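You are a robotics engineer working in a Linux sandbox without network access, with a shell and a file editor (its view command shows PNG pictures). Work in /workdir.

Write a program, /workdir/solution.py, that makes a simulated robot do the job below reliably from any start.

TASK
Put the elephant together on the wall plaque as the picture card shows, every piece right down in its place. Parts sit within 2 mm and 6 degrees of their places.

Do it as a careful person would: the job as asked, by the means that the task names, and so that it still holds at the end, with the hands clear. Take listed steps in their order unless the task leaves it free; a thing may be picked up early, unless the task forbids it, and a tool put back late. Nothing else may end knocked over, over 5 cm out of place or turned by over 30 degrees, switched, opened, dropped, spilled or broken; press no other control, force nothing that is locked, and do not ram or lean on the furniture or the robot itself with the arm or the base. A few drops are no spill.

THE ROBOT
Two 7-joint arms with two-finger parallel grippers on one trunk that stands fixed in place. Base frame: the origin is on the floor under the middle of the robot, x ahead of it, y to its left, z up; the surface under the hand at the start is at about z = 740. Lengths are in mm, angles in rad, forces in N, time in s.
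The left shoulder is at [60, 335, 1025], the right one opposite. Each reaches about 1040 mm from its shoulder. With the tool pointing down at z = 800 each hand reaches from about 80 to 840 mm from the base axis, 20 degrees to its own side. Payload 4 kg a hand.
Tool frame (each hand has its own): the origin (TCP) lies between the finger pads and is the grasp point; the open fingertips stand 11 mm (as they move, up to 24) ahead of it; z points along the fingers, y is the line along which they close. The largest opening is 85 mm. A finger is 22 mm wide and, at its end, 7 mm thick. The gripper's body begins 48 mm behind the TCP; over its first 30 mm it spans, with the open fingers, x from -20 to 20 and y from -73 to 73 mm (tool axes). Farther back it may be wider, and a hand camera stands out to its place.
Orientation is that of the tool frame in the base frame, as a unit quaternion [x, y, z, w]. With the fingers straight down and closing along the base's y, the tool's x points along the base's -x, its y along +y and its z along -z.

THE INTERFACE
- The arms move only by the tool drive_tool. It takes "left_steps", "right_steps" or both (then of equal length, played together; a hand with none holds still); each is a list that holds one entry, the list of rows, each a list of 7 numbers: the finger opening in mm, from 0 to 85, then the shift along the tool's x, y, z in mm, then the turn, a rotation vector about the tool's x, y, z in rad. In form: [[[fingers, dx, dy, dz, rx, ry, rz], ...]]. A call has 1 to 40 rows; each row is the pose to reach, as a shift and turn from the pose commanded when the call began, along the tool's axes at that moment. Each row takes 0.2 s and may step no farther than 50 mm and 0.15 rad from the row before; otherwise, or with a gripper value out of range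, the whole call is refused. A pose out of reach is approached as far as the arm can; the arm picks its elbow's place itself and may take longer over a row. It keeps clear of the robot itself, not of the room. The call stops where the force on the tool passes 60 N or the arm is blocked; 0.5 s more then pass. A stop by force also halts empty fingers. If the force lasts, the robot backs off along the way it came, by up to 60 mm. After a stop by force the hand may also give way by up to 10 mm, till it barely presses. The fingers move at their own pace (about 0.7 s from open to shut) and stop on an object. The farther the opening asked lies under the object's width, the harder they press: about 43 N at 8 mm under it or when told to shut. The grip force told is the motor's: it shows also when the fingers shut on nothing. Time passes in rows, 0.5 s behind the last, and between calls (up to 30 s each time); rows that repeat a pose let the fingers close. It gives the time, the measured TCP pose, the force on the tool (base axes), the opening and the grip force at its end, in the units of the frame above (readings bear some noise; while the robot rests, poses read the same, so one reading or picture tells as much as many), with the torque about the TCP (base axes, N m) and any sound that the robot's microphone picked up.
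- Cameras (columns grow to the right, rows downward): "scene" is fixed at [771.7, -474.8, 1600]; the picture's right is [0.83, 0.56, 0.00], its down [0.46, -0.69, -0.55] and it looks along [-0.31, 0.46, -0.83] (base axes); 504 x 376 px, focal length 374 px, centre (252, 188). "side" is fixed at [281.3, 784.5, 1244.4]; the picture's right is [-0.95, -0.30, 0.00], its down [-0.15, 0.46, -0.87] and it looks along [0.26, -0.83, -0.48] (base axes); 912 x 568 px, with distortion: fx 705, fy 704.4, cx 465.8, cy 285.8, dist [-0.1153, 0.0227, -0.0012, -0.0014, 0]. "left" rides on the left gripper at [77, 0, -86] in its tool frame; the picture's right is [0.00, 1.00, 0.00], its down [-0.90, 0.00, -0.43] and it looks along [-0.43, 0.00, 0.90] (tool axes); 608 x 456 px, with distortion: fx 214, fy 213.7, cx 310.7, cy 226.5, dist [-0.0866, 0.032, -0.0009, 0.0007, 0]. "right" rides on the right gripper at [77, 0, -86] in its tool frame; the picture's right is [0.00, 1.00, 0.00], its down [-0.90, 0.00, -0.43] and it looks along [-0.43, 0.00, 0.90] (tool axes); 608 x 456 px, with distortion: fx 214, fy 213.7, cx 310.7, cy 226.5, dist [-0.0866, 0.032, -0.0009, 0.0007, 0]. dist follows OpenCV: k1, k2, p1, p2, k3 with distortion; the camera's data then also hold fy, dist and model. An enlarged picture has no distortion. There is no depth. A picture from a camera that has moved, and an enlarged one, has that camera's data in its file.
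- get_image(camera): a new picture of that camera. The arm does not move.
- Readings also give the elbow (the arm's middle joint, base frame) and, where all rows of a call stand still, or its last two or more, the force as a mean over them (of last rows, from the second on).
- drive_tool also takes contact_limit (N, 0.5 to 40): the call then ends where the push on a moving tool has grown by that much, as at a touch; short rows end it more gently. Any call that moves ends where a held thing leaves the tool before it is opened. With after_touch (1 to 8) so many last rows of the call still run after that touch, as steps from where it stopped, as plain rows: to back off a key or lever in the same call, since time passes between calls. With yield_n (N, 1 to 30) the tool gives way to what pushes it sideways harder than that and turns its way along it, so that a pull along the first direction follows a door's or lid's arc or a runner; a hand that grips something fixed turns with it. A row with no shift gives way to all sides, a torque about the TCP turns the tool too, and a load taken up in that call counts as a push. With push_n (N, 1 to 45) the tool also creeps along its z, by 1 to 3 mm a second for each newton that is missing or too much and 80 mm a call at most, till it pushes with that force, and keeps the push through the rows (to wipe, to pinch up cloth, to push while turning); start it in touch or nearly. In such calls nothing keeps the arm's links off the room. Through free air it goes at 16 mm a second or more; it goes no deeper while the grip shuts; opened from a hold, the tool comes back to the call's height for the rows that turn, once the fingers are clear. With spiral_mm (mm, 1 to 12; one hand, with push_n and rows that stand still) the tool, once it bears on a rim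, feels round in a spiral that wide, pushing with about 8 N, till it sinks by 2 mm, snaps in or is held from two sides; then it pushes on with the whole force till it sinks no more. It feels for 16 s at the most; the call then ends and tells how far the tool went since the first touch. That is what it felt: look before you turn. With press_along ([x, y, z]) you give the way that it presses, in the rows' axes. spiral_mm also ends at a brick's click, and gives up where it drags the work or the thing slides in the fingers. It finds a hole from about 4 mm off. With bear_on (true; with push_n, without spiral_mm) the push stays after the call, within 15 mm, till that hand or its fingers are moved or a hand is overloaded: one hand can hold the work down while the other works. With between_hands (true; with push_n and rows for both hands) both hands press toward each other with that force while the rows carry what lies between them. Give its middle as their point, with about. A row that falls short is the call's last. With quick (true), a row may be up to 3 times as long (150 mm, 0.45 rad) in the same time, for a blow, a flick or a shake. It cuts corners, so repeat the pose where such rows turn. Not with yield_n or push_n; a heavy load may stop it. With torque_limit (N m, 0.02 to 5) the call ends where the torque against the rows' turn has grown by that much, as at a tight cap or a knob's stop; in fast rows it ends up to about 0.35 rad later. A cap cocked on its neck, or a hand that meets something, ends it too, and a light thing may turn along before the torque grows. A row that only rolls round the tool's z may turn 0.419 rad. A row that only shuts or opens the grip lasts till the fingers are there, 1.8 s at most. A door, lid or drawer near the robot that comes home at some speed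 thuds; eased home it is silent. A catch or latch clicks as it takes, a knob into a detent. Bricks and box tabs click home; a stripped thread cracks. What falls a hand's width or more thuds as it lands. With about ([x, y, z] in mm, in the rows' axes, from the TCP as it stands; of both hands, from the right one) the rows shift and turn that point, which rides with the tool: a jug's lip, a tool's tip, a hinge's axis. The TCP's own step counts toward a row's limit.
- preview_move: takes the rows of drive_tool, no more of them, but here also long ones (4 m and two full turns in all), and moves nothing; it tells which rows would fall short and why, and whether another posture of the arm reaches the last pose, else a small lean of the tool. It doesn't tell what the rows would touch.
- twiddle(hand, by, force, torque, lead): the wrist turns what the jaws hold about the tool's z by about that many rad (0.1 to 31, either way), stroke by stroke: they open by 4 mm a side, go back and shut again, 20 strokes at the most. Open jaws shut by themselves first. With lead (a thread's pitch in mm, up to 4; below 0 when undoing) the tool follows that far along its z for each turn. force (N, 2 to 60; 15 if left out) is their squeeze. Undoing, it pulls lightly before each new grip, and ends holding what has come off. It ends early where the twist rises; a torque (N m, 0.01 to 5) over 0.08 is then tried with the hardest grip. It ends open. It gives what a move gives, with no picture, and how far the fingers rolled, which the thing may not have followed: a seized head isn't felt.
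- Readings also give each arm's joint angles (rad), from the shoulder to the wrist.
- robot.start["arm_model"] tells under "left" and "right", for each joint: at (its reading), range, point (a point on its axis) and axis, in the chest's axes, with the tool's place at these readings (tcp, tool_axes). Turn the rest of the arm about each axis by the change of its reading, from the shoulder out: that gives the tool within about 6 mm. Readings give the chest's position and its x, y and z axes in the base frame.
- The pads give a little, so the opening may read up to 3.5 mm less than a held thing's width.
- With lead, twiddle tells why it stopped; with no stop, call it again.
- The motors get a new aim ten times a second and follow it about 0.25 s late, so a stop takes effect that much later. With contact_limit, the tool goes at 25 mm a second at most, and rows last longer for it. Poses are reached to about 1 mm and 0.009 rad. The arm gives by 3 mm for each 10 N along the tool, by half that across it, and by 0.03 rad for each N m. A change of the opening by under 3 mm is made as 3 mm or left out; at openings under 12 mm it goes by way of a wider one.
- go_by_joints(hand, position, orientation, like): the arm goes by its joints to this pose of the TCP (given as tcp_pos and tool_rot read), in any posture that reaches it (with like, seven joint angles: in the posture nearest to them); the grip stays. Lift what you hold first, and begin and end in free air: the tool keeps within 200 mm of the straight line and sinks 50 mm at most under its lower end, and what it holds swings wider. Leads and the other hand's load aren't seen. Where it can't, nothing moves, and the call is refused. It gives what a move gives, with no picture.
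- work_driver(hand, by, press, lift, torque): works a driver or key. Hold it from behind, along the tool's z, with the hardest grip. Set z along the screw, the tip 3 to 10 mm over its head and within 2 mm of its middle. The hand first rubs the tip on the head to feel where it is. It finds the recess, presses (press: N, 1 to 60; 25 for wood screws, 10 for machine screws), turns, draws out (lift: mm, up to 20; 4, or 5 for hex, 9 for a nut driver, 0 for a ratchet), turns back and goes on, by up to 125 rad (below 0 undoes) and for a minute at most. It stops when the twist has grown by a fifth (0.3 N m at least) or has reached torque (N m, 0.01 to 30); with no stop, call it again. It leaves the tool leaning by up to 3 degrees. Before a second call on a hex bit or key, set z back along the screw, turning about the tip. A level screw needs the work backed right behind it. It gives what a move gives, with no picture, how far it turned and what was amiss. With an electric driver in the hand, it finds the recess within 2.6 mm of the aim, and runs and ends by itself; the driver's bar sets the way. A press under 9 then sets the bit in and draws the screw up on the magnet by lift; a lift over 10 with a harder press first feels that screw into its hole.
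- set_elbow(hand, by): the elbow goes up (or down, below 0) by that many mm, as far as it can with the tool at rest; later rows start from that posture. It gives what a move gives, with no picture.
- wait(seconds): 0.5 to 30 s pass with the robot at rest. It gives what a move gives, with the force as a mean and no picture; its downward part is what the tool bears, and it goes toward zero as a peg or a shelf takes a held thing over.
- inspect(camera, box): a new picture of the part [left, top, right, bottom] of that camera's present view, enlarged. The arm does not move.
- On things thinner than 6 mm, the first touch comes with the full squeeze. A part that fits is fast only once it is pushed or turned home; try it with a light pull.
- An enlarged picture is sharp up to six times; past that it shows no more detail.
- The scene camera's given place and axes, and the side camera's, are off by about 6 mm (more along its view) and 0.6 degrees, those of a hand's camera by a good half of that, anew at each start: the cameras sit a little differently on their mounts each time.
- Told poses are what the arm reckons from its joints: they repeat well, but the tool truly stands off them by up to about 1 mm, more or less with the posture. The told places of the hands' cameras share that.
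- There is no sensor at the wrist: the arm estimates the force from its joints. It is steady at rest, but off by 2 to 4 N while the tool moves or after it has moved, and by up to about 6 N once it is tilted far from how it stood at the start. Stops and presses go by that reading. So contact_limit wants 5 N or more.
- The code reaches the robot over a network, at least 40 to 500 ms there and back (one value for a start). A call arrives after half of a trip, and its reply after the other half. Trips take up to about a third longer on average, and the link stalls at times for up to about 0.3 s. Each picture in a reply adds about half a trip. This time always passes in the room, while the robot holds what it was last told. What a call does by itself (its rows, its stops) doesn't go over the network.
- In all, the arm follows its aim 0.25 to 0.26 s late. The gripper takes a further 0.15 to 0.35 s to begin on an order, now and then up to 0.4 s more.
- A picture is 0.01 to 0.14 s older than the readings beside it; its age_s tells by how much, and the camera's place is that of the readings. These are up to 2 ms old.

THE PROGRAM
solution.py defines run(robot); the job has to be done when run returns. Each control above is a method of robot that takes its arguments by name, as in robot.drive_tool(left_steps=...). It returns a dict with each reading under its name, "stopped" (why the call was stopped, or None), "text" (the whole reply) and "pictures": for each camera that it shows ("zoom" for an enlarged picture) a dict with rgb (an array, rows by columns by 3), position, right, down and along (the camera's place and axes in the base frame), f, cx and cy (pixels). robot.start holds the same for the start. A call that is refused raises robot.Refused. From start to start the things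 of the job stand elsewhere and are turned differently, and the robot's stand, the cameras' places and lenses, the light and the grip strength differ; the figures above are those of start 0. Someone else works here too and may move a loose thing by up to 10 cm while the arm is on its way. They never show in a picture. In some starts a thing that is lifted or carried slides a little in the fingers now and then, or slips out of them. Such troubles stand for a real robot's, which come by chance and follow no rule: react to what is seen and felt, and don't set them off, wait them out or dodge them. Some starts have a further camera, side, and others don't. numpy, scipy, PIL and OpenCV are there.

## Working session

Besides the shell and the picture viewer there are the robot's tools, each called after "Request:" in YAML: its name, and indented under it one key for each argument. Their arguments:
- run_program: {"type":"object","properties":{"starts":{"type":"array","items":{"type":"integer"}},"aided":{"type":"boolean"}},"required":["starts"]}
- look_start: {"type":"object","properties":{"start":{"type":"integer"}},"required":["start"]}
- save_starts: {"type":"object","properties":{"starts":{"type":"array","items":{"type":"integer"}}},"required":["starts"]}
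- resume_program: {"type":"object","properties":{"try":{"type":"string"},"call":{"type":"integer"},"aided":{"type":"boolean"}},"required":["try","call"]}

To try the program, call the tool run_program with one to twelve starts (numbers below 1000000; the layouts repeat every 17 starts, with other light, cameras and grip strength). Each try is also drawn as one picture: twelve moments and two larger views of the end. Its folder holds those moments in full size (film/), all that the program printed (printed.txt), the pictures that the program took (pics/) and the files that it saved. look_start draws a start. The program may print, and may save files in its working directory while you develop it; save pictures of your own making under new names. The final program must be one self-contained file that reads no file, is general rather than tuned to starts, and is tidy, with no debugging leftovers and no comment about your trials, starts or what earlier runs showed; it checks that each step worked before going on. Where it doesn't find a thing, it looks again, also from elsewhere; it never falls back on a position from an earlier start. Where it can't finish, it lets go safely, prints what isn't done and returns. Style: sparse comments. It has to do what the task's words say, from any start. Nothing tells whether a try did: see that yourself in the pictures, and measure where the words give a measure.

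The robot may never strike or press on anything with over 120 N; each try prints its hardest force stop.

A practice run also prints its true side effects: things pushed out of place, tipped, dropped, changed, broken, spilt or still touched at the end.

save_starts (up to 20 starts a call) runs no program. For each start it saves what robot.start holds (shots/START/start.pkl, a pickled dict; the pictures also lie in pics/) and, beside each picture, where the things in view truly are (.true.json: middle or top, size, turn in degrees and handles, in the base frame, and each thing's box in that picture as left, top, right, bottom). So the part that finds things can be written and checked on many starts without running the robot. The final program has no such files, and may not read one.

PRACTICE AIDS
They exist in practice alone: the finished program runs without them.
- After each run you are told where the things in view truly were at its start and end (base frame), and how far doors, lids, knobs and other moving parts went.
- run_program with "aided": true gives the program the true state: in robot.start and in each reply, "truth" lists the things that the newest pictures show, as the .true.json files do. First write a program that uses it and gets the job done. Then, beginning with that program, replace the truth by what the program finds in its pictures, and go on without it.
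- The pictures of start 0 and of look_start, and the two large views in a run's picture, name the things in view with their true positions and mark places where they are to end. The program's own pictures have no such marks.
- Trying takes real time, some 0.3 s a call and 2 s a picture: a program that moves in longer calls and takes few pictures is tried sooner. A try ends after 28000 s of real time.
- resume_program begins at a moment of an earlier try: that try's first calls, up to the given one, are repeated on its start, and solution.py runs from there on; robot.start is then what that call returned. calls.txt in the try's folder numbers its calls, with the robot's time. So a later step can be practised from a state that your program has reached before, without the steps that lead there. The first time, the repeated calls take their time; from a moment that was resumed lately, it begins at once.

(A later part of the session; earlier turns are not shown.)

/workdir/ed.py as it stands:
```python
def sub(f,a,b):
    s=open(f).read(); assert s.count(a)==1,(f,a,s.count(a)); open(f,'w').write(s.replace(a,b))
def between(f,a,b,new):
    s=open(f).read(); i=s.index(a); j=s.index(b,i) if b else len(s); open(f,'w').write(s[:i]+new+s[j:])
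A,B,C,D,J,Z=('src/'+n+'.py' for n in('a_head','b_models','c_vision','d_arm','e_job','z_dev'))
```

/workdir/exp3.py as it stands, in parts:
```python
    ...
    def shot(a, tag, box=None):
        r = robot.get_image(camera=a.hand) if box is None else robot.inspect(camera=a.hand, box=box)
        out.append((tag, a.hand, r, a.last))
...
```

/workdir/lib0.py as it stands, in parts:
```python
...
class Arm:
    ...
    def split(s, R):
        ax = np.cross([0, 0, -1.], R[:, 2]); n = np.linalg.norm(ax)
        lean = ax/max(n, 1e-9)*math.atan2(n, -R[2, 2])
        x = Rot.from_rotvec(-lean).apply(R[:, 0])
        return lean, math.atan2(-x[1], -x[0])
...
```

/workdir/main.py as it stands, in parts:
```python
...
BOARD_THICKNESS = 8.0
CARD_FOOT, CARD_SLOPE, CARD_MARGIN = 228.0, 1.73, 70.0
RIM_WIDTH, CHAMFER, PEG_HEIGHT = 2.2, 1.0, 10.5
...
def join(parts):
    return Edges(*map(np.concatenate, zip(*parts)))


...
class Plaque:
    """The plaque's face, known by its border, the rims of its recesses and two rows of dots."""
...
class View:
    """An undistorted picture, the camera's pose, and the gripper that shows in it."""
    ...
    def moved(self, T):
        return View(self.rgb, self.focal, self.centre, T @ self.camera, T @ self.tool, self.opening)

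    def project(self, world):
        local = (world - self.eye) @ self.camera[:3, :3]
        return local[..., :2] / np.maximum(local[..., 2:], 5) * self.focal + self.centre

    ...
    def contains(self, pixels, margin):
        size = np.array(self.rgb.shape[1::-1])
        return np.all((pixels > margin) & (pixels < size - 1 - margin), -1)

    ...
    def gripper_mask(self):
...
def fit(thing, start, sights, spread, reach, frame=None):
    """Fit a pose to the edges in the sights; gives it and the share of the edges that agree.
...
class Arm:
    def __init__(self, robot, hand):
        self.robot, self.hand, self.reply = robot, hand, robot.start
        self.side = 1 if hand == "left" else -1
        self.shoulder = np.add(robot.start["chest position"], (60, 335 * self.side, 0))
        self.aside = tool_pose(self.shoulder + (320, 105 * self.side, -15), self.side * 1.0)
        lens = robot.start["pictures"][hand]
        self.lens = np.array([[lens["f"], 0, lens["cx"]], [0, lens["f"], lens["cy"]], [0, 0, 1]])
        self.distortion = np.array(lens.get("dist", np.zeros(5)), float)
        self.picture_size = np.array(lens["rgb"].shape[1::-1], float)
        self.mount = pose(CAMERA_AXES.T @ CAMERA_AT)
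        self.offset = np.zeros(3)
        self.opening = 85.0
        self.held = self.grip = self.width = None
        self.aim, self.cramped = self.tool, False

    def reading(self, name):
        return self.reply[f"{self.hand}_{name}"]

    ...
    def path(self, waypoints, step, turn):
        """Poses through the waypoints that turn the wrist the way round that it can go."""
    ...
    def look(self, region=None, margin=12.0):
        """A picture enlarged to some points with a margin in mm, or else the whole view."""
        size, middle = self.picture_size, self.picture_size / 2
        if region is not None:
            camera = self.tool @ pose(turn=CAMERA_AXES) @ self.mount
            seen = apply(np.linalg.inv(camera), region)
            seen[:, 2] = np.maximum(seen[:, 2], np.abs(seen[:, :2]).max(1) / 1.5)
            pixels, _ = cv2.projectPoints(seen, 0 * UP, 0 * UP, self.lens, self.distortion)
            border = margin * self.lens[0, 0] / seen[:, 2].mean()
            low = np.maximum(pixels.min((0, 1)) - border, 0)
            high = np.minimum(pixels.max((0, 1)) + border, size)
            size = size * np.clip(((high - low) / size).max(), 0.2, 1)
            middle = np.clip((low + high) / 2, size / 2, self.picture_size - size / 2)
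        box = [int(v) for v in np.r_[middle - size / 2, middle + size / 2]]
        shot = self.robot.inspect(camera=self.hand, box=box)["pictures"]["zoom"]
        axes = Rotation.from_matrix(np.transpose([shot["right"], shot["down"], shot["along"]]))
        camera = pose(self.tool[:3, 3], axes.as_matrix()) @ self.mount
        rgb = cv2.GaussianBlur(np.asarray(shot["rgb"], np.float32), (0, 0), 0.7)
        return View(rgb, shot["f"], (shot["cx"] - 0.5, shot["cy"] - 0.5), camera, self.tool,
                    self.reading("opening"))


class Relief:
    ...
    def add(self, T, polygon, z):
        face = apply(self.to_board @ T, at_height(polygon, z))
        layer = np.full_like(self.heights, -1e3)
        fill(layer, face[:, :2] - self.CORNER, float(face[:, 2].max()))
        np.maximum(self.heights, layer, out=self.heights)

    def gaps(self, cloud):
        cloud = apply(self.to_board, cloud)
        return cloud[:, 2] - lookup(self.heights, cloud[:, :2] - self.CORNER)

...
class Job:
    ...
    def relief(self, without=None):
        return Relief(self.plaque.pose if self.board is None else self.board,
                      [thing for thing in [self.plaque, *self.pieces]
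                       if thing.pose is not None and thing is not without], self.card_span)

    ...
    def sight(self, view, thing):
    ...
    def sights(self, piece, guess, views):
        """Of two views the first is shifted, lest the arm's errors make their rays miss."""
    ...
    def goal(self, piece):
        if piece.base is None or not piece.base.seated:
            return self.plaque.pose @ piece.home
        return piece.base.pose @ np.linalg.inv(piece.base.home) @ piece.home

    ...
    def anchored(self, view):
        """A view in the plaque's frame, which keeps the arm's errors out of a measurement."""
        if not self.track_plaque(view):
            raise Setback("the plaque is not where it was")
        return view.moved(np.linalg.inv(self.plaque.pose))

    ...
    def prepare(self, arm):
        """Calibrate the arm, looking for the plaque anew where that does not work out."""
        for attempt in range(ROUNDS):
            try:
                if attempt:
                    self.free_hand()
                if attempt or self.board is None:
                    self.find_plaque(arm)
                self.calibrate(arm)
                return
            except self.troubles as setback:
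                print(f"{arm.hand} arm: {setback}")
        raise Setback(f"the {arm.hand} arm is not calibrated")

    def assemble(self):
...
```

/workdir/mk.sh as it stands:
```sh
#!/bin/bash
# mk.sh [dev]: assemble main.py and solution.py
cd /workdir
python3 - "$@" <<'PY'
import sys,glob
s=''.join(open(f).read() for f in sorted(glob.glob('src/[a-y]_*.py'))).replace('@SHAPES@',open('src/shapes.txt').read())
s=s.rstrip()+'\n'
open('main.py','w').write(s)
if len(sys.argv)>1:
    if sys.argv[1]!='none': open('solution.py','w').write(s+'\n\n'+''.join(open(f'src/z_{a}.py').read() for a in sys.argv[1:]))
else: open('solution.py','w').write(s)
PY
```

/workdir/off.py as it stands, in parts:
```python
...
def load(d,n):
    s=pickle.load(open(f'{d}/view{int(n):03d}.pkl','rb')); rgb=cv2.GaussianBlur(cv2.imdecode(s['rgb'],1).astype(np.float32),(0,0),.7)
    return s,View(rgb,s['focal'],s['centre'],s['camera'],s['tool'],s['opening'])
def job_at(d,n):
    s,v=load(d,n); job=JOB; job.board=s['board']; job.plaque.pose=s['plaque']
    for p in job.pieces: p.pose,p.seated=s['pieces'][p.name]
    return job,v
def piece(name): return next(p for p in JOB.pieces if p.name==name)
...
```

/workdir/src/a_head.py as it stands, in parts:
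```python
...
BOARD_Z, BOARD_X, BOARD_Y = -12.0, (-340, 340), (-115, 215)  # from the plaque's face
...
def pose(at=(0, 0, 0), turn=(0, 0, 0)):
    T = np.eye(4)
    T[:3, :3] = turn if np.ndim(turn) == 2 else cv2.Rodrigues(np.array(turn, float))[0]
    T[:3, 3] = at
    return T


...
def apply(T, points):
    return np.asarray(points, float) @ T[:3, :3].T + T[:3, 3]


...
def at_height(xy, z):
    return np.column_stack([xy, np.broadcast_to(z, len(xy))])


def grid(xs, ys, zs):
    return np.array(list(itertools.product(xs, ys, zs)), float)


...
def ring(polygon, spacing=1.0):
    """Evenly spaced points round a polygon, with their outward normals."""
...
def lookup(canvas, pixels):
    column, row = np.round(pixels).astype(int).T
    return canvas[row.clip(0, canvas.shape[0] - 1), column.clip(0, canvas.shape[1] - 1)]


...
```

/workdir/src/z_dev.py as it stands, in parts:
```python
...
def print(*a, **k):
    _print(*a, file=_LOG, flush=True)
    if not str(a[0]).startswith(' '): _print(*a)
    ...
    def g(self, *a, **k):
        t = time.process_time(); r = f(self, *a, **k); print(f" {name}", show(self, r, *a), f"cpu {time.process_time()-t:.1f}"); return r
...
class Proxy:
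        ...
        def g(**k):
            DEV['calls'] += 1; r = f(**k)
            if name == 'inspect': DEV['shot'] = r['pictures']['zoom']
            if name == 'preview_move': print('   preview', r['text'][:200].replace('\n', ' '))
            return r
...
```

```bash
cd /workdir && cat src/c_vision.py
```

```text
# ---------------------------------------------------------------- seeing

def has_colour(rgb, colour, faded=False):
    """Which pixels have the colour; faded lets in what glare or sheen makes of it."""
    log = np.log(rgb + 8.0)
    a, b = log[..., 0] - log[..., 1], log[..., 1] - log[..., 2]
    warm = (a - 0.4 * b > 0.16) & (a > 0.3) & (rgb[..., 0] - rgb[..., 1] > 18)
    bright = rgb[..., 0] > 205
    if colour == "orange":
        pale = bright & (a + b > 0.47) if faded else (rgb[..., 0] > 238) & (b > 0.38)
        return warm | pale & (a > 0.1) & (b < 0.55 + a)
    if colour == "red":
        return warm & ((b < 0.3 * a) | (a - 0.45 * b > 0.6))
    if colour == "yellow":
        pale = b > 0.36 if faded else bright & (b > 0.3 + 3 * np.maximum(a, 0))
        return (pale | (b > 0.68)) & (a > -0.1) & (a < 0.45 * b)
    if colour == "green":
        return (a < (0.25 * b - 0.1 if faded else -0.15)) & (b > 0.12 - 0.2 * a)
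    return (a < -0.15) & (b < 0.12 - 0.2 * a)


# A view, with masks of the gripper and of things that have the sought colour, and what is about.
Sight = namedtuple("Sight", "view gripper alike relief")


class View:
    """An undistorted picture, the camera's pose, and the gripper that shows in it."""

    def __init__(self, rgb, focal, centre, camera, tool, opening):
        self.rgb, self.focal, self.centre = rgb, focal, np.asarray(centre, float)
        self.camera, self.tool, self.opening = camera, tool, opening

    @property
    def eye(self):
        return self.camera[:3, 3]

    def moved(self, T):
        return View(self.rgb, self.focal, self.centre, T @ self.camera, T @ self.tool, self.opening)

    def project(self, world):
        local = (world - self.eye) @ self.camera[:3, :3]
        return local[..., :2] / np.maximum(local[..., 2:], 5) * self.focal + self.centre

    def ground(self, pixel, z):
        ray = (pixel - self.centre) / self.focal @ self.camera[:3, :2].T + self.camera[:3, 2]
        return self.eye + ray * (z - self.eye[2]) / np.minimum(ray[..., 2:], -1e-3)

    def scale(self, point):
        return self.focal / max((point - self.eye) @ self.camera[:3, 2], 5)

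    def contains(self, pixels, margin):
        size = np.array(self.rgb.shape[1::-1])
        return np.all((pixels > margin) & (pixels < size - 1 - margin), -1)

    def blank(self):
        return np.zeros(self.rgb.shape[:2], np.uint8)

    def gripper_mask(self):
        mask = self.blank()
        parts = [np.vstack([finger_points(self.opening, side), grid((-18, 18), [30 * side], [-48])])
                 for side in (1, -1)]
        for part in parts + [grid((-20, 20), (-73, 73), (-48, -60))]:
            pixels = self.project(apply(self.tool, part)).astype(np.float32)
            fill(mask, cv2.convexHull(pixels)[:, 0])
        return grow(mask, self.focal / 70)

    def cut(self, corner, size, factor):
        """A rescaled part of this view, and the matrix that cuts it out."""
        warp = np.c_[factor * np.eye(2), -factor * np.asarray(corner)]
        smooth = cv2.GaussianBlur(self.rgb, (0, 0), 0.35 / factor)
        rgb = cv2.warpAffine(smooth, warp, tuple(int(v * factor) for v in size))
        return View(rgb, self.focal * factor, (self.centre - corner) * factor, self.camera,
                    self.tool, self.opening), warp


def grow(mask, radius):
    width = 2 * max(1, round(radius)) + 1
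    return cv2.dilate(mask, cv2.getStructuringElement(cv2.MORPH_ELLIPSE, (width, width)))


def edge_offsets(view, colour, pixels, normals, scale, reach):
    """How far along each normal the colour really ends, in pixels; nan where it does not."""
    step = max(0.4, 0.1 * scale)
    inner = round(max(scale, 3) / step)
    outer = round(max(1.2 * scale, 0.65 * reach * scale, 3.5) / step)
    span = round(max(reach * scale, 2.5) / step)
    ticks = np.arange(-span - 2 * inner, span + inner + outer + 1)
    where = (pixels[:, None] + ticks[:, None] * step * normals[:, None]).astype(np.float32)
    profile = cv2.remap(view.rgb, where[..., 0], where[..., 1], cv2.INTER_LINEAR,
                        borderMode=cv2.BORDER_REPLICATE)
    k = np.arange(-span, span + 1) + span + 2 * inner
    drop = 0
    for faded in (False, True):
        total = np.cumsum(has_colour(profile, colour, faded), 1)
        before, after = total[:, k] - total[:, k - inner], total[:, k + outer] - total[:, k]
        drop = np.maximum(drop, before / inner - after / outer)
    best = np.argmax(drop - 0.2 * np.abs(ticks[k]) / span, 1)
    rows, rough = np.arange(len(pixels))[:, None], k[best][:, None]

    # Sharpen on the part of the inner colour that light and shade outside cannot change.
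    inside = profile[rows, rough - np.arange(inner // 2, inner + inner // 2)].mean(1)
    outside = unit(profile[rows, rough + np.arange(inner // 2, outer + 1)].mean(1) + 1)
    weights = unit(inside - (inside * outside).sum(1, keepdims=True) * outside)
    signal = (profile * weights[:, None]).sum(2)
    fall = -gaussian_filter1d(signal, max(0.7 / step, 1.5), axis=1, order=1)
    near = np.arange(-inner, inner // 2 + 1)
    window = fall[rows, rough + near]
    peak = np.maximum(window - 0.6 * window.max(1, keepdims=True), 0) + 1e-9
    offsets = (ticks[rough[:, 0]] + (peak * near).sum(1) / peak.sum(1)) * step
    return np.where(drop[rows[:, 0], best] > 0.45, offsets, np.nan)


def match_edges(thing, T, sight, reach):
    """Visible model edges with their picture normals and the pixels at which they are found."""
    view, gripper, alike, relief = sight
    edges = thing.edges(apply(np.linalg.inv(T), view.eye))
    world = apply(T, edges.at)
    pixels = view.project(world)
    scale = view.scale(T[:3, 3])
    along = unit(view.project(apply(T, edges.at + 0.1 * edges.along)) - pixels)
    normals = np.c_[along[:, 1], -along[:, 0]]
    outward = view.project(apply(T, edges.at + 0.1 * edges.out)) - pixels
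    normals *= np.sign((outward * normals).sum(1, keepdims=True))
    keep = view.contains(pixels, 8) & (lookup(gripper, pixels) == 0)
    keep &= ~relief.hides(world, view.eye)
    keep &= (edges.size * scale > 5) & (edges.size > 1.5 * reach)
    if isinstance(thing, Piece):
        label = thing.labels(view, T, alike.shape)
        beyond = lookup(alike | label, pixels + normals * (2 * scale + 1))
        keep &= np.isfinite(edges.size) | (beyond == 0)
        keep &= lookup(label, pixels - normals * max(1.3 * scale, 3)) == 1
    at, pixels, normals = edges.at[keep], pixels[keep], normals[keep]
    if len(at):
        pixels += edge_offsets(view, thing.colour, pixels, normals, scale, reach)[:, None] * normals
    return at, normals, pixels, scale


def fit(thing, start, sights, spread, reach, frame=None):
    """Fit a pose to the edges in the sights; gives it and the share of the edges that agree.

    spread is the doubt in start, as shifts and turns in frame (by default the thing's own), and
    reach is how far off an edge is looked for.
    """
    frame = start if frame is None else frame
    local = np.linalg.inv(frame) @ start
    prior = np.diag(1 / np.square(spread))
    if thing.round:
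        prior[3:, 3:] += 1e7 * np.outer(local[:3, 2], local[:3, 2])
    moved = frame
    for span in [reach, reach, max(reach * 0.7, 1), max(reach * 0.45, 1), 1.2, 1.0, 0.9]:
        matches = [(sight.view, *match_edges(thing, moved @ local, sight, span))
                   for sight in sights]
        for _ in range(3):
            hessian, gradient = prior.copy(), prior @ twist(np.linalg.inv(frame) @ moved)
            agree = []
            for view, at, normals, found, scale in matches:
                at = apply(local, at)
                to_camera = np.linalg.inv(view.camera) @ moved
                seen = apply(to_camera, at)
                rays = seen[:, :2] / seen[:, 2:]
                error = ((rays * view.focal + view.centre - found) * normals).sum(1)
                error = np.nan_to_num(error, nan=1e4)
                slope = np.c_[normals, -(normals * rays).sum(1)] * view.focal / seen[:, 2:]
                slope = slope @ to_camera[:3, :3]
                jacobian = np.c_[slope, np.cross(at, slope)]
                noise = math.hypot(0.3, 0.12 * scale)
                limit = max(3 * noise, span * scale * (1.2 if span > 1.5 else 0.5))
                weight = 0.3 / noise ** 2 * np.maximum(1 - (error / limit) ** 2, 0) ** 2
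                hessian += jacobian.T @ (jacobian * weight[:, None])
                gradient += jacobian.T @ (weight * error)
                agree.append(np.sum(np.abs(error) < 3 * noise) / max(len(error), 30))
            step = -np.linalg.solve(hessian, gradient)
            moved = moved @ pose(step[:3], step[3:])
    return moved @ local, min(agree)


def best_fit(fits):
    return max(fits, key=lambda result: result[1], default=(None, 0))


def template(piece, T, view, size):
    """Weights for (own colour, maybe own colour, yellow) pixels, and the pixel of the origin."""
    shift = size / 2 - view.project(piece.centre(T))
    view = View(None, view.focal, view.centre + shift, view.camera, None, None)
    label = piece.labels(view, T, (size, size))
    halo = (grow(label, 3) > 0) & (label == 0)
    x, y, w, h = cv2.boundingRect(halo.astype(np.uint8))
    weights = np.dstack([-1.0 * halo - 1.5 * (label > 1), label == 1, 2.0 * (label == 2)])
    weights = weights[y:y + h, x:x + w].astype(np.float32)
    return weights / np.maximum(weights, 0).sum(), size / 2 - np.array([x, y])


def covered(sight):
    return (sight.gripper | grow(sight.alike, sight.view.focal / 150)) > 0


def patches(piece, sight):
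    """Patches that might be the piece, as their border pixels and the height that they lie on."""
    view = sight.view
    own = (has_colour(view.rgb, piece.colour) & ~covered(sight)).astype(np.uint8)
    own = grow(cv2.morphologyEx(own, cv2.MORPH_OPEN, np.ones((2, 2), np.uint8)), view.focal / 150)
    for contour in cv2.findContours(own, cv2.RETR_EXTERNAL, cv2.CHAIN_APPROX_NONE)[0]:
        border = contour[:, 0]
        support = sight.relief.support(view.ground(border.mean(0), TABLE_Z + 25))
        if support is not None:
            scale = view.scale(view.ground(border.mean(0), support))
            if (cv2.contourArea(contour) > 0.3 * piece.area * scale ** 2
                    and np.ptp(border, 0).max() < 260 * scale):
                yield border, support


def colour_layers(piece, sight, cloud):
    """A small view of some points, and its layers for the templates."""
    pixels, scale = sight.view.project(cloud), sight.view.scale(cloud.mean(0))
    margin = (12 + 0.4 * np.abs(piece.outline).max()) * scale
    part, warp = sight.view.cut(pixels.min(0) - margin, np.ptp(pixels, 0) + 2 * margin,
                                (1.6 if piece.round else 0.8) / scale)
    hidden = cv2.warpAffine(covered(sight).astype(np.uint8), warp, part.rgb.shape[1::-1],
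                            borderValue=1) > 0
    sure = has_colour(part.rgb, piece.colour) & ~hidden
    layers = np.dstack([sure, sure + 0.6 * hidden, has_colour(part.rgb, "yellow")])
    return part, layers.astype(np.float32)


def best_match(piece, T, part, layers):
    """The score and the middle of the piece where it matches best, if it is shifted from T."""
    weights, origin = template(piece, T, part, 130)
    if np.any(np.greater(weights.shape, layers.shape)):
        return np.r_[0, piece.centre(T)]
    _, score, _, corner = cv2.minMaxLoc(cv2.matchTemplate(layers, weights, cv2.TM_CCORR))
    return np.r_[score, part.ground(corner + origin, piece.centre(T)[2])]


def candidates(piece, sights, upset):
    """Rough poses of a piece on the patches of its colour, as (score, pose), best first."""
    view, found = sights[-1].view, []
    for border, support in patches(piece, sights[-1]):
        cloud = view.ground(border, support + piece.height / 2)
        parts = [colour_layers(piece, sight, cloud) for sight in sights]
        scored = []
        for turn, height in piece.attitudes(upset):
            attitude = turn @ np.linalg.inv(piece.middle)
            place = pose(view.ground(border.mean(0), support + height)) @ attitude
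            score, *middle = np.mean([best_match(piece, place, *part) for part in parts], 0)
            scored.append((score, pose(middle) @ attitude))
        found += sorted(scored, key=lambda entry: -entry[0])[:14 if upset else 1]
    return sorted((entry for entry in found if entry[0] > 0.4), key=lambda entry: -entry[0])


def plaque_guesses(view):
    """Poses of teal rectangles of the plaque's size, either way round."""
    z = TABLE_Z + BOARD_THICKNESS - BOARD_Z
    teal = has_colour(view.rgb, "teal").astype(np.uint8)
    teal = cv2.morphologyEx(teal, cv2.MORPH_OPEN, np.ones((2, 2), np.uint8))
    teal = cv2.morphologyEx(teal, cv2.MORPH_CLOSE, np.ones((5, 5), np.uint8))
    for contour in cv2.findContours(teal, cv2.RETR_EXTERNAL, cv2.CHAIN_APPROX_SIMPLE)[0]:
        flat = view.ground(contour[:, 0], z)[:, :2].astype(np.float32)
        centre, size, angle = cv2.minAreaRect(flat)
        if np.allclose(sorted(size, reverse=True), PLAQUE_SIZE, rtol=0.15):
            yaw = math.radians(angle + (90 if size[0] < size[1] else 0))
            yield from (pose((*centre, z), (yaw + half) * UP) for half in (0, math.pi))
```

```bash
cd /workdir && cat off.py && python3 -c "
import pickle,cv2,numpy as np
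ims=[cv2.imdecode(pickle.load(open(f'runs/033_start59/view{n:03d}.pkl','rb'))['rgb'],1)[...,::-1] for n in (2,6,9,10)]
ims=[cv2.resize(i,(608,456)) for i in ims]
cv2.imwrite('tmp1.png',np.vstack([np.hstack(ims[:2]),np.hstack(ims[2:])]))
"
```

```text
import sys,pickle,time,re,glob
exec(open('main.py').read())
np.set_printoptions(suppress=True,precision=1,linewidth=200)
class R: Refused=KeyError; start=pickle.load(open('shots/12/start.pkl','rb'))
JOB=Job(R)
def load(d,n):
    s=pickle.load(open(f'{d}/view{int(n):03d}.pkl','rb')); rgb=cv2.GaussianBlur(cv2.imdecode(s['rgb'],1).astype(np.float32),(0,0),.7)
    return s,View(rgb,s['focal'],s['centre'],s['camera'],s['tool'],s['opening'])
def job_at(d,n):
    s,v=load(d,n); job=JOB; job.board=s['board']; job.plaque.pose=s['plaque']
    for p in job.pieces: p.pose,p.seated=s['pieces'][p.name]
    return job,v
def piece(name): return next(p for p in JOB.pieces if p.name==name)
def fmt(T): return f"{T[:3,3]} y{math.degrees(math.atan2(T[1,0],T[0,0])):.0f} t{math.degrees(tilt(T)):.0f}"
def overlay(thing,T,sight,text=''):
    view=sight.view; im=view.rgb.clip(0,255).astype(np.uint8).copy()
    at,normals,found,scale=match_edges(thing,T,sight,1.0)
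    px=view.project(apply(T,at)); e=((px-found)*normals).sum(1)
    for q,x in zip(px,e):
        col=(255,0,0) if np.isnan(x) else (0,255,0) if abs(x)<3*math.hypot(.3,.12*scale) else (0,0,255)
        cv2.circle(im,(int(q[0]*8),int(q[1]*8)),8,col,-1,cv2.LINE_AA,3)
    cv2.putText(im,text,(4,16),0,.55,(255,255,255),2); return cv2.resize(im,(608,456))[...,::-1]
def sheet(tiles,c=3):
    tiles=list(tiles)
    while len(tiles)%c: tiles.append(tiles[0]*0)
    cv2.imwrite('/workdir/v/ov.png',np.vstack([np.hstack(tiles[i:i+c]) for i in range(0,len(tiles),c)]))
```

View /workdir/tmp1.png

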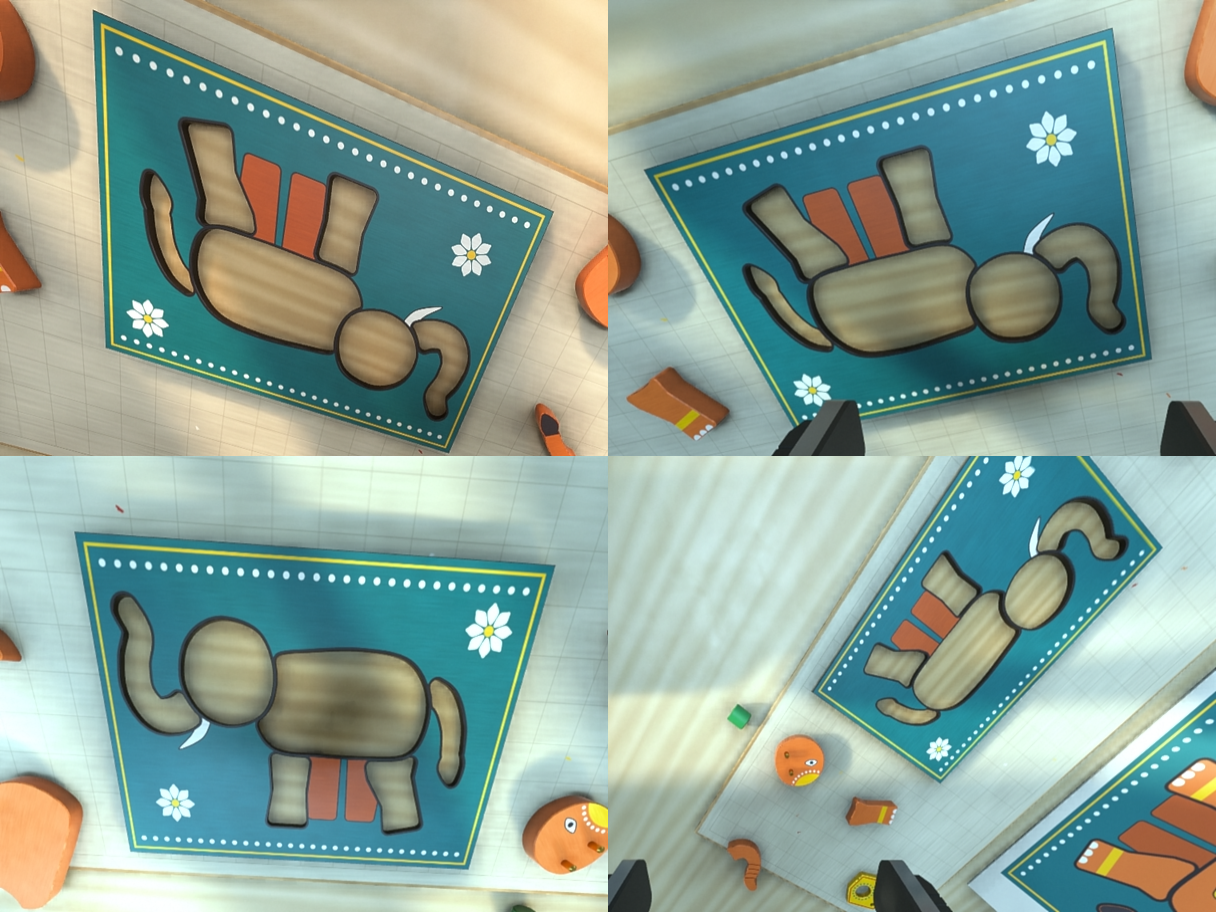

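```bash
cd /workdir && cat > wb1.py <<'EOF'
from off import *
import os
rows=[]
seen=set()
for d in sorted(glob.glob('runs/0[1-3]*_start*'),reverse=True):
    st=int(d.split('start')[1])
    if st in seen or not os.path.exists(d+'/view009.pkl'): continue
    seen.add(st)
    out={}
    for n in range(2,12):
        try: s,v=load(d,n)
        except Exception as e: break
        if s['plaque'] is None or s['held']: continue
        T=s['plaque']
        xy,nn=ring(Plaque.outline,6)
        b=apply(T,at_height(xy+nn*18,BOARD_Z)); t=apply(T,at_height(xy-nn*2.0,0))
        r=[]
        for P in (b,t):
            px=v.project(P); ok=v.contains(px,3)&(lookup(v.gripper_mask(),px)==0)
            if ok.sum()<10: r+= [np.nan]*3; continue
            c=lookup(v.rgb,px[ok]); L=np.log(c+8)
            r+=[np.median(L[:,0]-L[:,1]),np.median(L[:,1]-L[:,2]),np.median(c[:,1])]
        out.setdefault(s['hand'],[]).append(r)
    for h,r in out.items():
        r=np.array(r[:4]); rows.append((st,h,np.nanmedian(r,0),np.nanmax(r,0)-np.nanmin(r,0)))
pickle.dump(rows,open('wb1.pkl','wb'))
M=np.array([r[2] for r in rows]); np.set_printoptions(precision=2)
print(len(rows)); print(np.nanpercentile(M,[0,2,10,50,90,98,100],axis=0)); print('spread in a start',np.nanpercentile([r[3] for r in rows],[50,90,100],axis=0))
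for k in (0,1):
    o=np.argsort(M[:,k])
    for i in list(o[:5])+list(o[-5:]): print(rows[i][0],rows[i][1],rows[i][2])
    print()
EOF
python3 wb1.py
```

```text
122
[[ -0.13   0.   129.43  -0.56  -0.06  88.85]
 [ -0.01   0.03 140.44  -0.51  -0.04  93.31]
 [  0.02   0.08 151.37  -0.41   0.01 103.12]
 [  0.06   0.12 172.28  -0.17   0.09 122.3 ]
 [  0.09   0.16 194.     0.02   0.15 145.48]
 [  0.11   0.19 215.4    0.05   0.24 154.45]
 [  0.16   0.22 224.86   0.09   0.33 163.38]]
spread in a start [[ 0.01  0.01 21.25  0.27  0.07 27.74]
 [ 0.02  0.03 31.13  0.46  0.23 50.02]
 [ 0.05  0.05 52.17  0.65  0.56 80.68]]
59 right [ -0.13   0.02 196.71  -0.39  -0.02 147.89]
32 left [ -0.02   0.07 162.99  -0.37   0.03 118.72]
5 right [ -0.01   0.11 195.81  -0.08   0.11 154.71]
35 right [ -0.     0.08 220.7   -0.38   0.07 146.89]
27 right [  0.     0.   191.9   -0.11  -0.01 132.87]
22 right [  0.11   0.18 174.3    0.08   0.15 154.1 ]
30 right [  0.11   0.11 178.49   0.05   0.13 138.07]
40 right [  0.11   0.13 181.13  -0.16   0.1  121.2 ]
7 right [  0.11   0.22 152.9   -0.04   0.22 114.63]
3 right [  0.16   0.18 132.5    0.09   0.14 102.49]

27 right [  0.     0.   191.9   -0.11  -0.01 132.87]
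33 right [  0.01   0.02 144.59  -0.42  -0.06  89.4 ]
59 right [ -0.13   0.02 196.71  -0.39  -0.02 147.89]
15 left [  0.02   0.05 156.03  -0.08   0.02 108.44]
27 left [  0.06   0.06 167.28   0.     0.05 127.65]
41 left [  0.09   0.18 164.68  -0.04   0.17 123.12]
36 right [  0.07   0.18 213.93  -0.02   0.17 146.36]
16 right [  0.09   0.19 140.52  -0.03   0.17 100.77]
7 left [  0.1    0.21 174.6   -0.2    0.15 114.1 ]
7 right [  0.11   0.22 152.9   -0.04   0.22 114.63]
```

```bash
cd /workdir && cat > wb2.py <<'EOF'
from off import *
import os,json
rows=pickle.load(open('wb1.pkl','rb')); ref={(r[0],r[1]):r[2][:2] for r in rows}
seen=set(); E=[]
for d in sorted(glob.glob('runs/0[1-3]*_start*'),reverse=True):
    st=int(d.split('start')[1])
    if st in seen or not os.path.exists(d+'/view009.pkl'): continue
    seen.add(st); s,v=load(d,1)
    c=v.rgb[::3,::3].reshape(-1,3); L=np.log(c+8); ab=-np.diff(L,axis=1)
    m=c.min(1); k=(m>np.percentile(m,50))&(c.max(1)<250)
    E.append(np.r_[st,np.median(ab[k],0)-ref[st,'left'],k.mean()])
E=np.array(E); np.set_printoptions(precision=2)
print(np.percentile(E[:,1:],[0,5,25,50,75,95,100],axis=0))
# casts in the start pictures
out=[]
for n in sorted(int(x) for x in os.listdir('shots')):
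    s=pickle.load(open(f'shots/{n}/start.pkl','rb'))
    f=glob.glob(f'shots/{n}/**/*scene.true.json',recursive=True)[0]; tr=json.load(open(f))
    if n==0: print(str(tr)[:300])
    things=tr if isinstance(tr,list) else tr.get('things',tr)
    try: pl=[t for t in things if 'plaque' in t['name']][0]
    except Exception as e: print(n,'no'); continue
    T=pose((*pl['middle'][:2],760),(0,0,-math.pi/2)); xy,nn=ring(Plaque.outline,6); P=apply(T,at_height(xy+nn*22,BOARD_Z))
    for h,p in s['pictures'].items():
        Rm=np.transpose([p['right'],p['down'],p['along']]); loc=(P-p['position'])@Rm
        K=np.array([[p['f'],0,p['cx']],[0,p['f'],p['cy']],[0,0,1]])
        px=cv2.projectPoints(loc,np.zeros(3),np.zeros(3),K,np.array(p.get('dist',np.zeros(5)),float))[0][:,0]
        H,W=p['rgb'].shape[:2]; ok=(px[:,0]>2)&(px[:,0]<W-3)&(px[:,1]>2)&(px[:,1]<H-3)&(np.abs(loc[:,:2]/loc[:,2:]).max(1)<1.5)
        c=lookup(p['rgb'].astype(float),px[ok]); c=c[(c.max(1)<253)&(c.min(1)>70)]
        if len(c)>15: out.append((n,h,*np.median(-np.diff(np.log(c+8),axis=1),0),np.median(c[:,1])))
for h in ('left','right','scene','side'):
    M=np.array([o[2:] for o in out if o[1]==h]); print(h,len(M)); print(np.percentile(M,[0,5,50,95,100],axis=0).T)
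for o in out:
    if abs(o[2]-.06)>.08 or abs(o[3]-.12)>.11: print(o[0],o[1],np.array(o[2:]))
EOF
python3 wb2.py
```

```text
[[-0.01 -0.    0.23]
 [-0.   -0.    0.39]
 [ 0.    0.    0.5 ]
 [ 0.01  0.01  0.5 ]
 [ 0.01  0.02  0.5 ]
 [ 0.04  0.04  0.5 ]
 [ 0.04  0.05  0.5 ]]
{'time_s': 0.0, 'things': [{'name': 'body piece', 'centre': [468.0, 219.0, 761.0], 'size': [103.0, 58.0, 28.0], 'yaw': 168.0, 'tilt': 8, 'foot_top_z': [739.0, 783.0], 'box': [283, 123, 315, 148]}, {'name': 'head piece', 'centre': [530.0, -150.0, 762.0], 'size': [53.0, 54.0, 28.0], 'yaw': -140.0, 'tiTraceback (most recent call last):
  File "/workdir/wb2.py", line 23, in <module>
    T=pose((*pl['middle'][:2],760),(0,0,-math.pi/2)); xy,nn=ring(Plaque.outline,6); P=apply(T,at_height(xy+nn*22,BOARD_Z))
             ~~^^^^^^^^^^
KeyError: 'middle'
```

```bash
cd /workdir && sed -i "s/pl\['middle'\]/pl['centre']/; s/if n==0: print.*/pass/" wb2.py && python3 wb2.py | tail -n +8
```

```text
left 95
[[ -0.03   0.01   0.06   0.1    0.15]
 [  0.05   0.07   0.13   0.18   0.22]
 [117.   132.7  164.   196.   208.  ]]
right 95
[[ -0.15   0.     0.06   0.11   0.16]
 [  0.     0.06   0.13   0.18   0.23]
 [134.   146.7  171.   201.6  231.  ]]
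scene 95
[[ -0.01   0.01   0.05   0.1    0.2 ]
 [  0.03   0.08   0.13   0.2    0.26]
 [139.   150.   171.   196.   214.  ]]
side 95
[[ -0.1   -0.01   0.05   0.1    0.17]
 [  0.04   0.07   0.13   0.21   0.28]
 [117.   132.85 170.   195.6  210.  ]]
3 right [  0.15   0.17 134.  ]
7 side [  0.08   0.27 143.  ]
16 side [  0.09   0.23 135.  ]
20 side [ -0.03   0.06 190.  ]
27 right [  0.   0. 193.]
31 side [ -0.03   0.08 179.  ]
59 right [ -0.15   0.02 207.  ]
65 left [ -0.03   0.05 166.5 ]
74 scene [  0.15   0.2  181.  ]
75 side [ -0.03   0.08 181.5 ]
82 right [  0.16   0.23 147.  ]
83 left [  0.15   0.13 166.  ]
84 scene [  0.2    0.26 163.  ]
85 side [ -0.1    0.21 120.  ]
87 scene [  0.2    0.21 160.  ]
88 right [  0.12   0.23 183.  ]
88 side [  0.07   0.25 134.5 ]
100 side [  0.17   0.24 142.  ]
111 side [  0.09   0.28 149.  ]
```

```bash
cd /workdir && cat > wb3.py <<'EOF'
from off import *
import os,json
rows=pickle.load(open('wb1.pkl','rb')); ref={(r[0],r[1]):r[2][:2] for r in rows}
seen=set(); E={}; drift=[]
for d in sorted(glob.glob('runs/0[1-3]*_start*'),reverse=True):
    st=int(d.split('start')[1])
    if st in seen or not os.path.exists(d+'/view009.pkl'): continue
    seen.add(st)
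    for n in (1,2,6):
        s,v=load(d,n)
        c=v.rgb[::3,::3].reshape(-1,3); c=c[c.max(1)<250]; ab=-np.diff(np.log(c+8),axis=1); m=c.min(1)
        for q in (50,70):
            E.setdefault((n,q),[]).append(np.median(ab[m>=np.percentile(m,q)],0)-ref[st,s['hand']])
    if len(seen)<10:
        D=[]
        for n in range(10,96,2):
            try: s,v=load(d,n)
            except Exception: break
            job,v=job_at(d,n) 
            if job.board is None: continue
            P=apply(job.board,grid(np.arange(-320,321,10),np.arange(-105,200,10),[BOARD_Z])); rel=job.relief()
            P=P[np.abs(rel.gaps(P))<1]; px=v.project(P); ok=v.contains(px,3)&(lookup(v.gripper_mask(),px)==0)
            c=lookup(v.rgb,px[ok]); c=c[(c.min(1)>90)&(c.max(1)<250)]
            if len(c)>40: D.append(np.r_[np.median(-np.diff(np.log(c+8),axis=1),0)-ref[st,s['hand']]])
        np.set_printoptions(precision=2); print(st,len(D),np.percentile(D,[0,10,50,90,100],axis=0).T.ravel())
for k,e in E.items(): print(k,np.percentile(e,[0,10,50,90,100],axis=0).T.ravel())
EOF
python3 wb3.py
```

```text
72 30 [-0.   -0.    0.    0.01  0.01 -0.01 -0.    0.    0.01  0.01]
60 32 [-0.01 -0.01  0.    0.01  0.02 -0.   -0.    0.    0.01  0.01]
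59 8 [-0.02 -0.02 -0.01 -0.01 -0.01 -0.02 -0.02 -0.    0.    0.  ]
58 28 [-0.01 -0.   -0.    0.    0.01 -0.   -0.    0.    0.01  0.02]
57 34 [-0.01 -0.01  0.    0.    0.01 -0.01 -0.01 -0.    0.01  0.02]
56 34 [-0.01 -0.01 -0.    0.01  0.01 -0.01 -0.    0.    0.02  0.02]
55 33 [-0.03 -0.02 -0.01  0.02  0.03 -0.04 -0.02 -0.    0.03  0.05]
54 34 [-0.02 -0.02 -0.    0.01  0.01 -0.01  0.    0.01  0.03  0.04]
53 33 [-0.02 -0.01  0.    0.01  0.02 -0.03 -0.03  0.    0.01  0.02]
(1, 50) [-0.01 -0.    0.01  0.03  0.04 -0.    0.    0.01  0.03  0.05]
(1, 70) [-0.01 -0.01  0.    0.03  0.05 -0.01 -0.    0.01  0.04  0.07]
(2, 50) [-0.    0.    0.    0.02  0.04 -0.01 -0.01  0.    0.02  0.05]
(2, 70) [-0.   -0.    0.    0.03  0.04 -0.01 -0.01  0.    0.02  0.04]
(6, 50) [-0.01 -0.    0.    0.01  0.02 -0.02 -0.01  0.    0.01  0.03]
(6, 70) [-0.01 -0.01  0.    0.01  0.04 -0.02 -0.02 -0.    0.01  0.04]
```

```bash
cd /workdir && cat > e2.py <<'EOF'
from ed import *
sub(A,"CARD_FOOT, CARD_SLOPE","BOARD_TINT = (1, 0.935, 0.825)  # red, green and blue as the colour tests expect them\nCARD_FOOT, CARD_SLOPE")
sub(C,"def has_colour(",'''def white_balance(rgb):
    """Gains that give the paler half of a picture of the board the board's own tint."""
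    colours = rgb[rgb.max(2) < 250] + 1
    pale = colours[colours.min(1) >= np.median(colours.min(1))]
    return np.median(BOARD_TINT * pale[:, :1] / pale, 0).astype(np.float32)


def has_colour(''')
sub(D,"        self.held = self.grip = self.width = None\n","        self.held = self.grip = self.width = self.gains = None\n")
sub(D,"""        return View(rgb, shot["f"], (shot["cx"] - 0.5, shot["cy"] - 0.5), camera, self.tool,
                    self.reading("opening"))
""","""        if self.gains is None:
            self.gains = white_balance(rgb)
        return View(np.minimum(rgb * self.gains, 255), shot["f"],
                    (shot["cx"] - 0.5, shot["cy"] - 0.5), camera, self.tool, self.reading("opening"))
""")
sub(J,"""                print(f"{arm.hand} arm: {setback}")
""","""                print(f"{arm.hand} arm: {setback}")
                arm.gains = None
""")
sub('off.py',"""    return s,View(rgb,""","""    if BAL[0]:
        key=d,s['hand']
        if key not in GAINS:
            f=pickle.load(open(f"{d}/view{1 if s['hand']=='left' else 6:03d}.pkl",'rb')); GAINS[key]=white_balance(cv2.GaussianBlur(cv2.imdecode(f['rgb'],1).astype(np.float32),(0,0),.7))
        rgb=np.minimum(rgb*GAINS[key],255)
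    return s,View(rgb,""")
sub('off.py',"def load(d,n):","BAL=[True]; GAINS={}\ndef load(d,n):")
EOF
python3 e2.py && ./mk.sh dev && awk 'length>100' main.py; cat t21.py | head -40; grep -m3 "resting_pose" runs/033_start60/log.txt
```

```text
                    (shot["cx"] - 0.5, shot["cy"] - 0.5), camera, self.tool, self.reading("opening"))
# replay the seat_in fits of some runs with a given build
import sys
src=open('off.py').read().replace("'main.py'",repr(sys.argv[1])); exec(src)
for d in sys.argv[2:]:
    out=[]
    for l in open(d+'/log.txt'):
        m=re.match(r'   fit(\d+) seat_in (.*?) pics \[(\d+), (\d+)\] share (\S+)',l)
        if not m: continue
        _,v1=load(d,m[3]); job,v2=job_at(d,m[4]); p=piece(m[2])
        if d.endswith('025_start36') and int(m[3])>110:
            for q in job.pieces[:8]: q.pose,q.seated=job.plaque.pose@q.home,True
        vs=[]
        for v in (v1,v2): vs.append(job.anchored(v))
        vs=[v.moved(job.plaque.pose) for v in vs]; goal=job.goal(p)
        T,share=fit(p,goal,job.sights(p,goal,vs),(0.8,0.8,0.6,1e-4,1e-4,0.03),2.0)
        out.append(f"{p.name[:4]} {share:.2f}")
    print(d[5:],' '.join(out[:24]))
   fit13 resting_pose tail pics [10] share 0.99 -> [624.6 222.2 745.7] yaw -125.3 tilt 0.6 d [-0.57  0.32 -2.13] [0.55 0.01 0.67]
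   fit14 resting_pose tail pics [10] share 0.99 -> [624.6 222.3 745.7] yaw -125.1 tilt 0.0 d [0.01 0.02 0.05] [ 0.   -0.    0.28]
   fit15 resting_pose tail pics [10] share 0.20 -> [524.8 286.  747.3] yaw -141.2 tilt 2.1 d [ 1.21  1.98 -0.48] [ 2.06  0.44 -3.2 ]
```

```bash
cd /workdir && cat > e3.py <<'EOF'
from ed import *
between(D,"        if self.gains is None:","\n\nclass Relief",'''        if self.gains is None:
            self.gains = white_balance(rgb)
        centre = shot["cx"] - 0.5, shot["cy"] - 0.5
        return View(np.minimum(rgb * self.gains, 255), shot["f"], centre, camera, self.tool,
                    self.reading("opening"))
''')
EOF
python3 e3.py && ./mk.sh dev && awk 'length>100' main.py; cat > wb4.py <<'EOF'
# share of the last fit before each take / seat, with and without white balance
from off import *
import os
res={}
for st in map(int,sys.argv[1:]):
    d=sorted(x for x in glob.glob(f'runs/0[1-3]*_start{st}') if os.path.exists(x+'/view009.pkl'))[-1]
    out=[]
    for l in open(d+'/log.txt'):
        m=re.match(r'   fit(\d+) (seat_in|calibrate) (.*?) pics \[(\d+)(?:, (\d+))?\] share (\S+)',l)
        if not m: continue
        sh=[]
        for BAL[0] in (False,True):
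            if m[2]=='calibrate':
                job,v=job_at(d,m[4]); sh.append(fit(job.plaque,job.plaque.pose,[job.sight(v,job.plaque)],(8,8,8,.03,.03,.03),9.)[1]); continue
            _,v1=load(d,m[4]); job,v2=job_at(d,m[5]); p=piece(m[3])
            try: vs=[job.anchored(v) for v in (v1,v2)]
            except Setback: sh.append(0); continue
            vs=[v.moved(job.plaque.pose) for v in vs]; goal=job.goal(p)
            sh.append(fit(p,goal,job.sights(p,goal,vs),(0.8,0.8,0.6,1e-4,1e-4,0.03),2.0)[1])
        out.append((m[3],*sh)); res.setdefault(m[3],[]).append(sh)
    print(st,[np.round(g.astype(float),2).tolist() for k,g in GAINS.items() if k[0]==d],' '.join(f"{n[:4]} {a:.2f}>{b:.2f}" for n,a,b in out if abs(a-b)>.04),flush=True)
for k,v in res.items(): print(k,len(v),np.round(np.mean(v,0),3).tolist(),np.round(np.percentile(v,10,axis=0),2).tolist())
EOF
(python3 wb4.py 59 3 7 16 22 27 32 > o1.txt &  python3 wb4.py 36 41 33 15 40 35 53 > o2.txt; wait); cat o1.txt o2.txt
```

```text
59 [[1.0, 0.98, 1.02], [1.0, 0.82, 0.76]] plaq 0.54>0.99 plaq 0.56>0.99 plaq 0.51>0.99 plaq 0.17>0.99
3 [[1.0, 1.01, 1.05], [1.0, 1.09, 1.14]] plaq 0.86>0.98 trun 0.80>0.74 sadd 0.90>1.00 fron 0.77>0.69
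7 [[1.0, 1.05, 1.16], [1.0, 1.04, 1.14]] 
16 [[1.0, 0.99, 1.05], [1.0, 0.98, 1.04]] fron 0.94>1.00
22 [[1.0, 1.01, 1.03], [1.0, 1.04, 1.08]] 
27 [[1.0, 0.99, 0.94], [1.0, 0.94, 0.83]] mirr 0.71>1.00 fron 0.78>0.98 mirr 0.80>1.00
32 [[1.0, 0.94, 0.94], [1.0, 1.05, 1.09]] plaq 0.93>0.99 plaq 0.91>0.99 plaq 0.83>0.99 plaq 0.99>0.95
plaque 56 [0.941, 0.986] [0.88, 0.97]
trunk 10 [0.895, 0.884] [0.82, 0.8]
head 5 [0.912, 0.928] [0.88, 0.91]
body 5 [0.98, 0.984] [0.97, 0.97]
front leg 10 [0.921, 0.94] [0.78, 0.81]
hind leg 10 [0.914, 0.917] [0.86, 0.87]
ear 12 [0.807, 0.809] [0.59, 0.6]
saddle cloth 5 [0.978, 0.996] [0.94, 0.99]
mirror boss 10 [0.946, 0.987] [0.79, 0.97]
tail 9 [0.952, 0.951] [0.92, 0.92]
36 [[1.0, 0.97, 1.01], [1.0, 1.02, 1.09]] tail 0.70>0.75 hind 0.58>0.48 tail 0.87>0.93
41 [[1.0, 1.04, 1.13], [1.0, 1.0, 1.05]] trun 0.89>0.85
33 [[1.0, 0.95, 0.92], [1.0, 0.95, 0.85]] mirr 0.74>1.00 ear 0.63>0.67 mirr 0.88>1.00
15 [[1.0, 0.99, 0.98], [1.0, 1.01, 1.02]] fron 0.95>0.91 mirr 0.90>0.98
40 [[1.0, 1.02, 1.03], [1.0, 1.05, 1.06]] 
35 [[1.0, 0.99, 0.98], [1.0, 0.94, 0.9]] mirr 0.95>1.00
53 [[1.0, 1.02, 1.03], [1.0, 0.95, 0.92]] 
plaque 56 [0.989, 0.989] [0.98, 0.98]
tail 13 [0.899, 0.906] [0.84, 0.84]
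trunk 14 [0.89, 0.887] [0.85, 0.85]
head 7 [0.946, 0.954] [0.92, 0.93]
body 7 [0.977, 0.978] [0.96, 0.96]
front leg 14 [0.961, 0.956] [0.93, 0.92]
hind leg 15 [0.892, 0.886] [0.8, 0.8]
ear 17 [0.804, 0.802] [0.61, 0.62]
saddle cloth 7 [0.996, 0.994] [0.99, 0.98]
mirror boss 24 [0.594, 0.612] [0.02, 0.02]
```

```bash
cd /workdir && grep -n -E "track_plaque" runs/033_start53/log.txt | awk '{print $1,$9,$10,$11,$12,$13,$14,$15}' | awk 'NR%2==0' | cut -c1-70 | tr '\n' ';' | cut -c1-3000; echo; grep -n -E "^ plan|^[a-zA-Z]|^ seat_in" runs/033_start53/log.txt | cut -c1-150 | tail -32
```

```text
493: plan ear left cost 1.8 gcost 0 w 30.3 open 52 pitch 0 target [619. 122. 797.] cpu 0.0
537: seat_in ear seated True rel [ 0.2   0.4  -0.01] [-0.03  0.16 -0.03] cpu 0.3
538: plan saddle cloth right cost 3.2 gcost 1.5 w 51.6 open 74 pitch 0 target [611.  65. 796.] cpu 0.0
545: plan saddle cloth right cost 1.7 gcost 0 w 51.6 open 74 pitch 0 target [611.  65. 794.] cpu 0.0
592: seat_in saddle cloth seated True rel [-0.    0.47  0.  ] [ 0.03 -0.22  0.25] cpu 0.1
593: plan mirror boss right cost 1.3 gcost 0 w 20.0 open 42 pitch 0 target [605.  65. 807.] cpu 0.1
598: plan mirror boss right cost 1.3 gcost 0 w 20.0 open 42 pitch 0 target [605.  65. 807.] cpu 0.1
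642: seat_in mirror boss seated False rel [ 0.13 -0.8   1.07] [-0.27 -0.24 90.08] cpu 0.2
650: seat_in mirror boss seated False rel [ 0.06 -0.89  1.53] [-0.27 -0.18 90.07] cpu 0.2
654: seat_in mirror boss seated False rel [ 0.06 -0.89  1.53] [-0.27 -0.18 90.07] cpu 0.2
663: seat_in mirror boss seated False rel [ 0.3  -0.84  1.65] [-0.1  -0.22 90.05] cpu 0.2
668: seat_in mirror boss seated False rel [ 0.3  -0.84  1.65] [-0.1  -0.22 90.05] cpu 0.2
671: seat_in mirror boss seated False rel [ 0.3  -0.84  1.65] [-0.1  -0.22 90.05] cpu 0.2
679: seat_in mirror boss seated False rel [ 0.32 -0.84  1.6 ] [-0.27 -0.19 90.1 ] cpu 0.2
684: seat_in mirror boss seated False rel [ 0.32 -0.84  1.6 ] [-0.27 -0.19 90.1 ] cpu 0.2
687: seat_in mirror boss seated False rel [ 0.32 -0.84  1.6 ] [-0.27 -0.19 90.1 ] cpu 0.2
691: seat_in mirror boss seated False rel [ 0.32 -0.84  1.6 ] [-0.27 -0.19 90.1 ] cpu 0.2
692:mirror boss: it is not right down in its place; looking again
728: plan mirror boss left cost 1.9 gcost 0 w 20.0 open 42 pitch 0 target [607.  67. 807.] cpu 0.1
735: plan mirror boss left cost 1.9 gcost 0 w 20.0 open 42 pitch 0 target [607.  67. 807.] cpu 0.1
763: plan mirror boss left cost 1.2 gcost 0 w 20.0 open 42 pitch 0 target [607.  67. 807.] cpu 0.1
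768: plan mirror boss left cost 1.2 gcost 0 w 20.0 open 42 pitch 0 target [607.  67. 807.] cpu 0.1
806: seat_in mirror boss seated True rel [-0.03  0.56 -0.  ] [ 0.01 -0.19  0.25] cpu 0.1
820: seat_in tail seated True rel [ 0.11 -0.79 -0.  ] [ 0.04 -0.1  -0.05] cpu 0.1
824: seat_in trunk seated True rel [-0.24  0.47 -0.  ] [ 0.04 -0.1  -0.18] cpu 0.2
826: seat_in front leg seated True rel [ 0.3  -0.27  0.  ] [ 0.04 -0.1  -0.16] cpu 0.1
831: seat_in hind leg seated True rel [-0.29  0.2  -0.  ] [ 0.04 -0.1  -0.08] cpu 0.3
836: seat_in ear seated False rel [ 0.2   0.4  -0.01] [-0.03  0.16 -0.03] cpu 0.3
845: seat_in ear seated True rel [ 0.13  0.32 -0.01] [-0.02  0.04 -0.36] cpu 0.1
847: seat_in mirror boss seated True rel [-0.04  0.46 -0.  ] [-0.02  0.04  0.25] cpu 0.1
850:The elephant is together.
851:calls 352 pics 120 cpu 31.278246067
```

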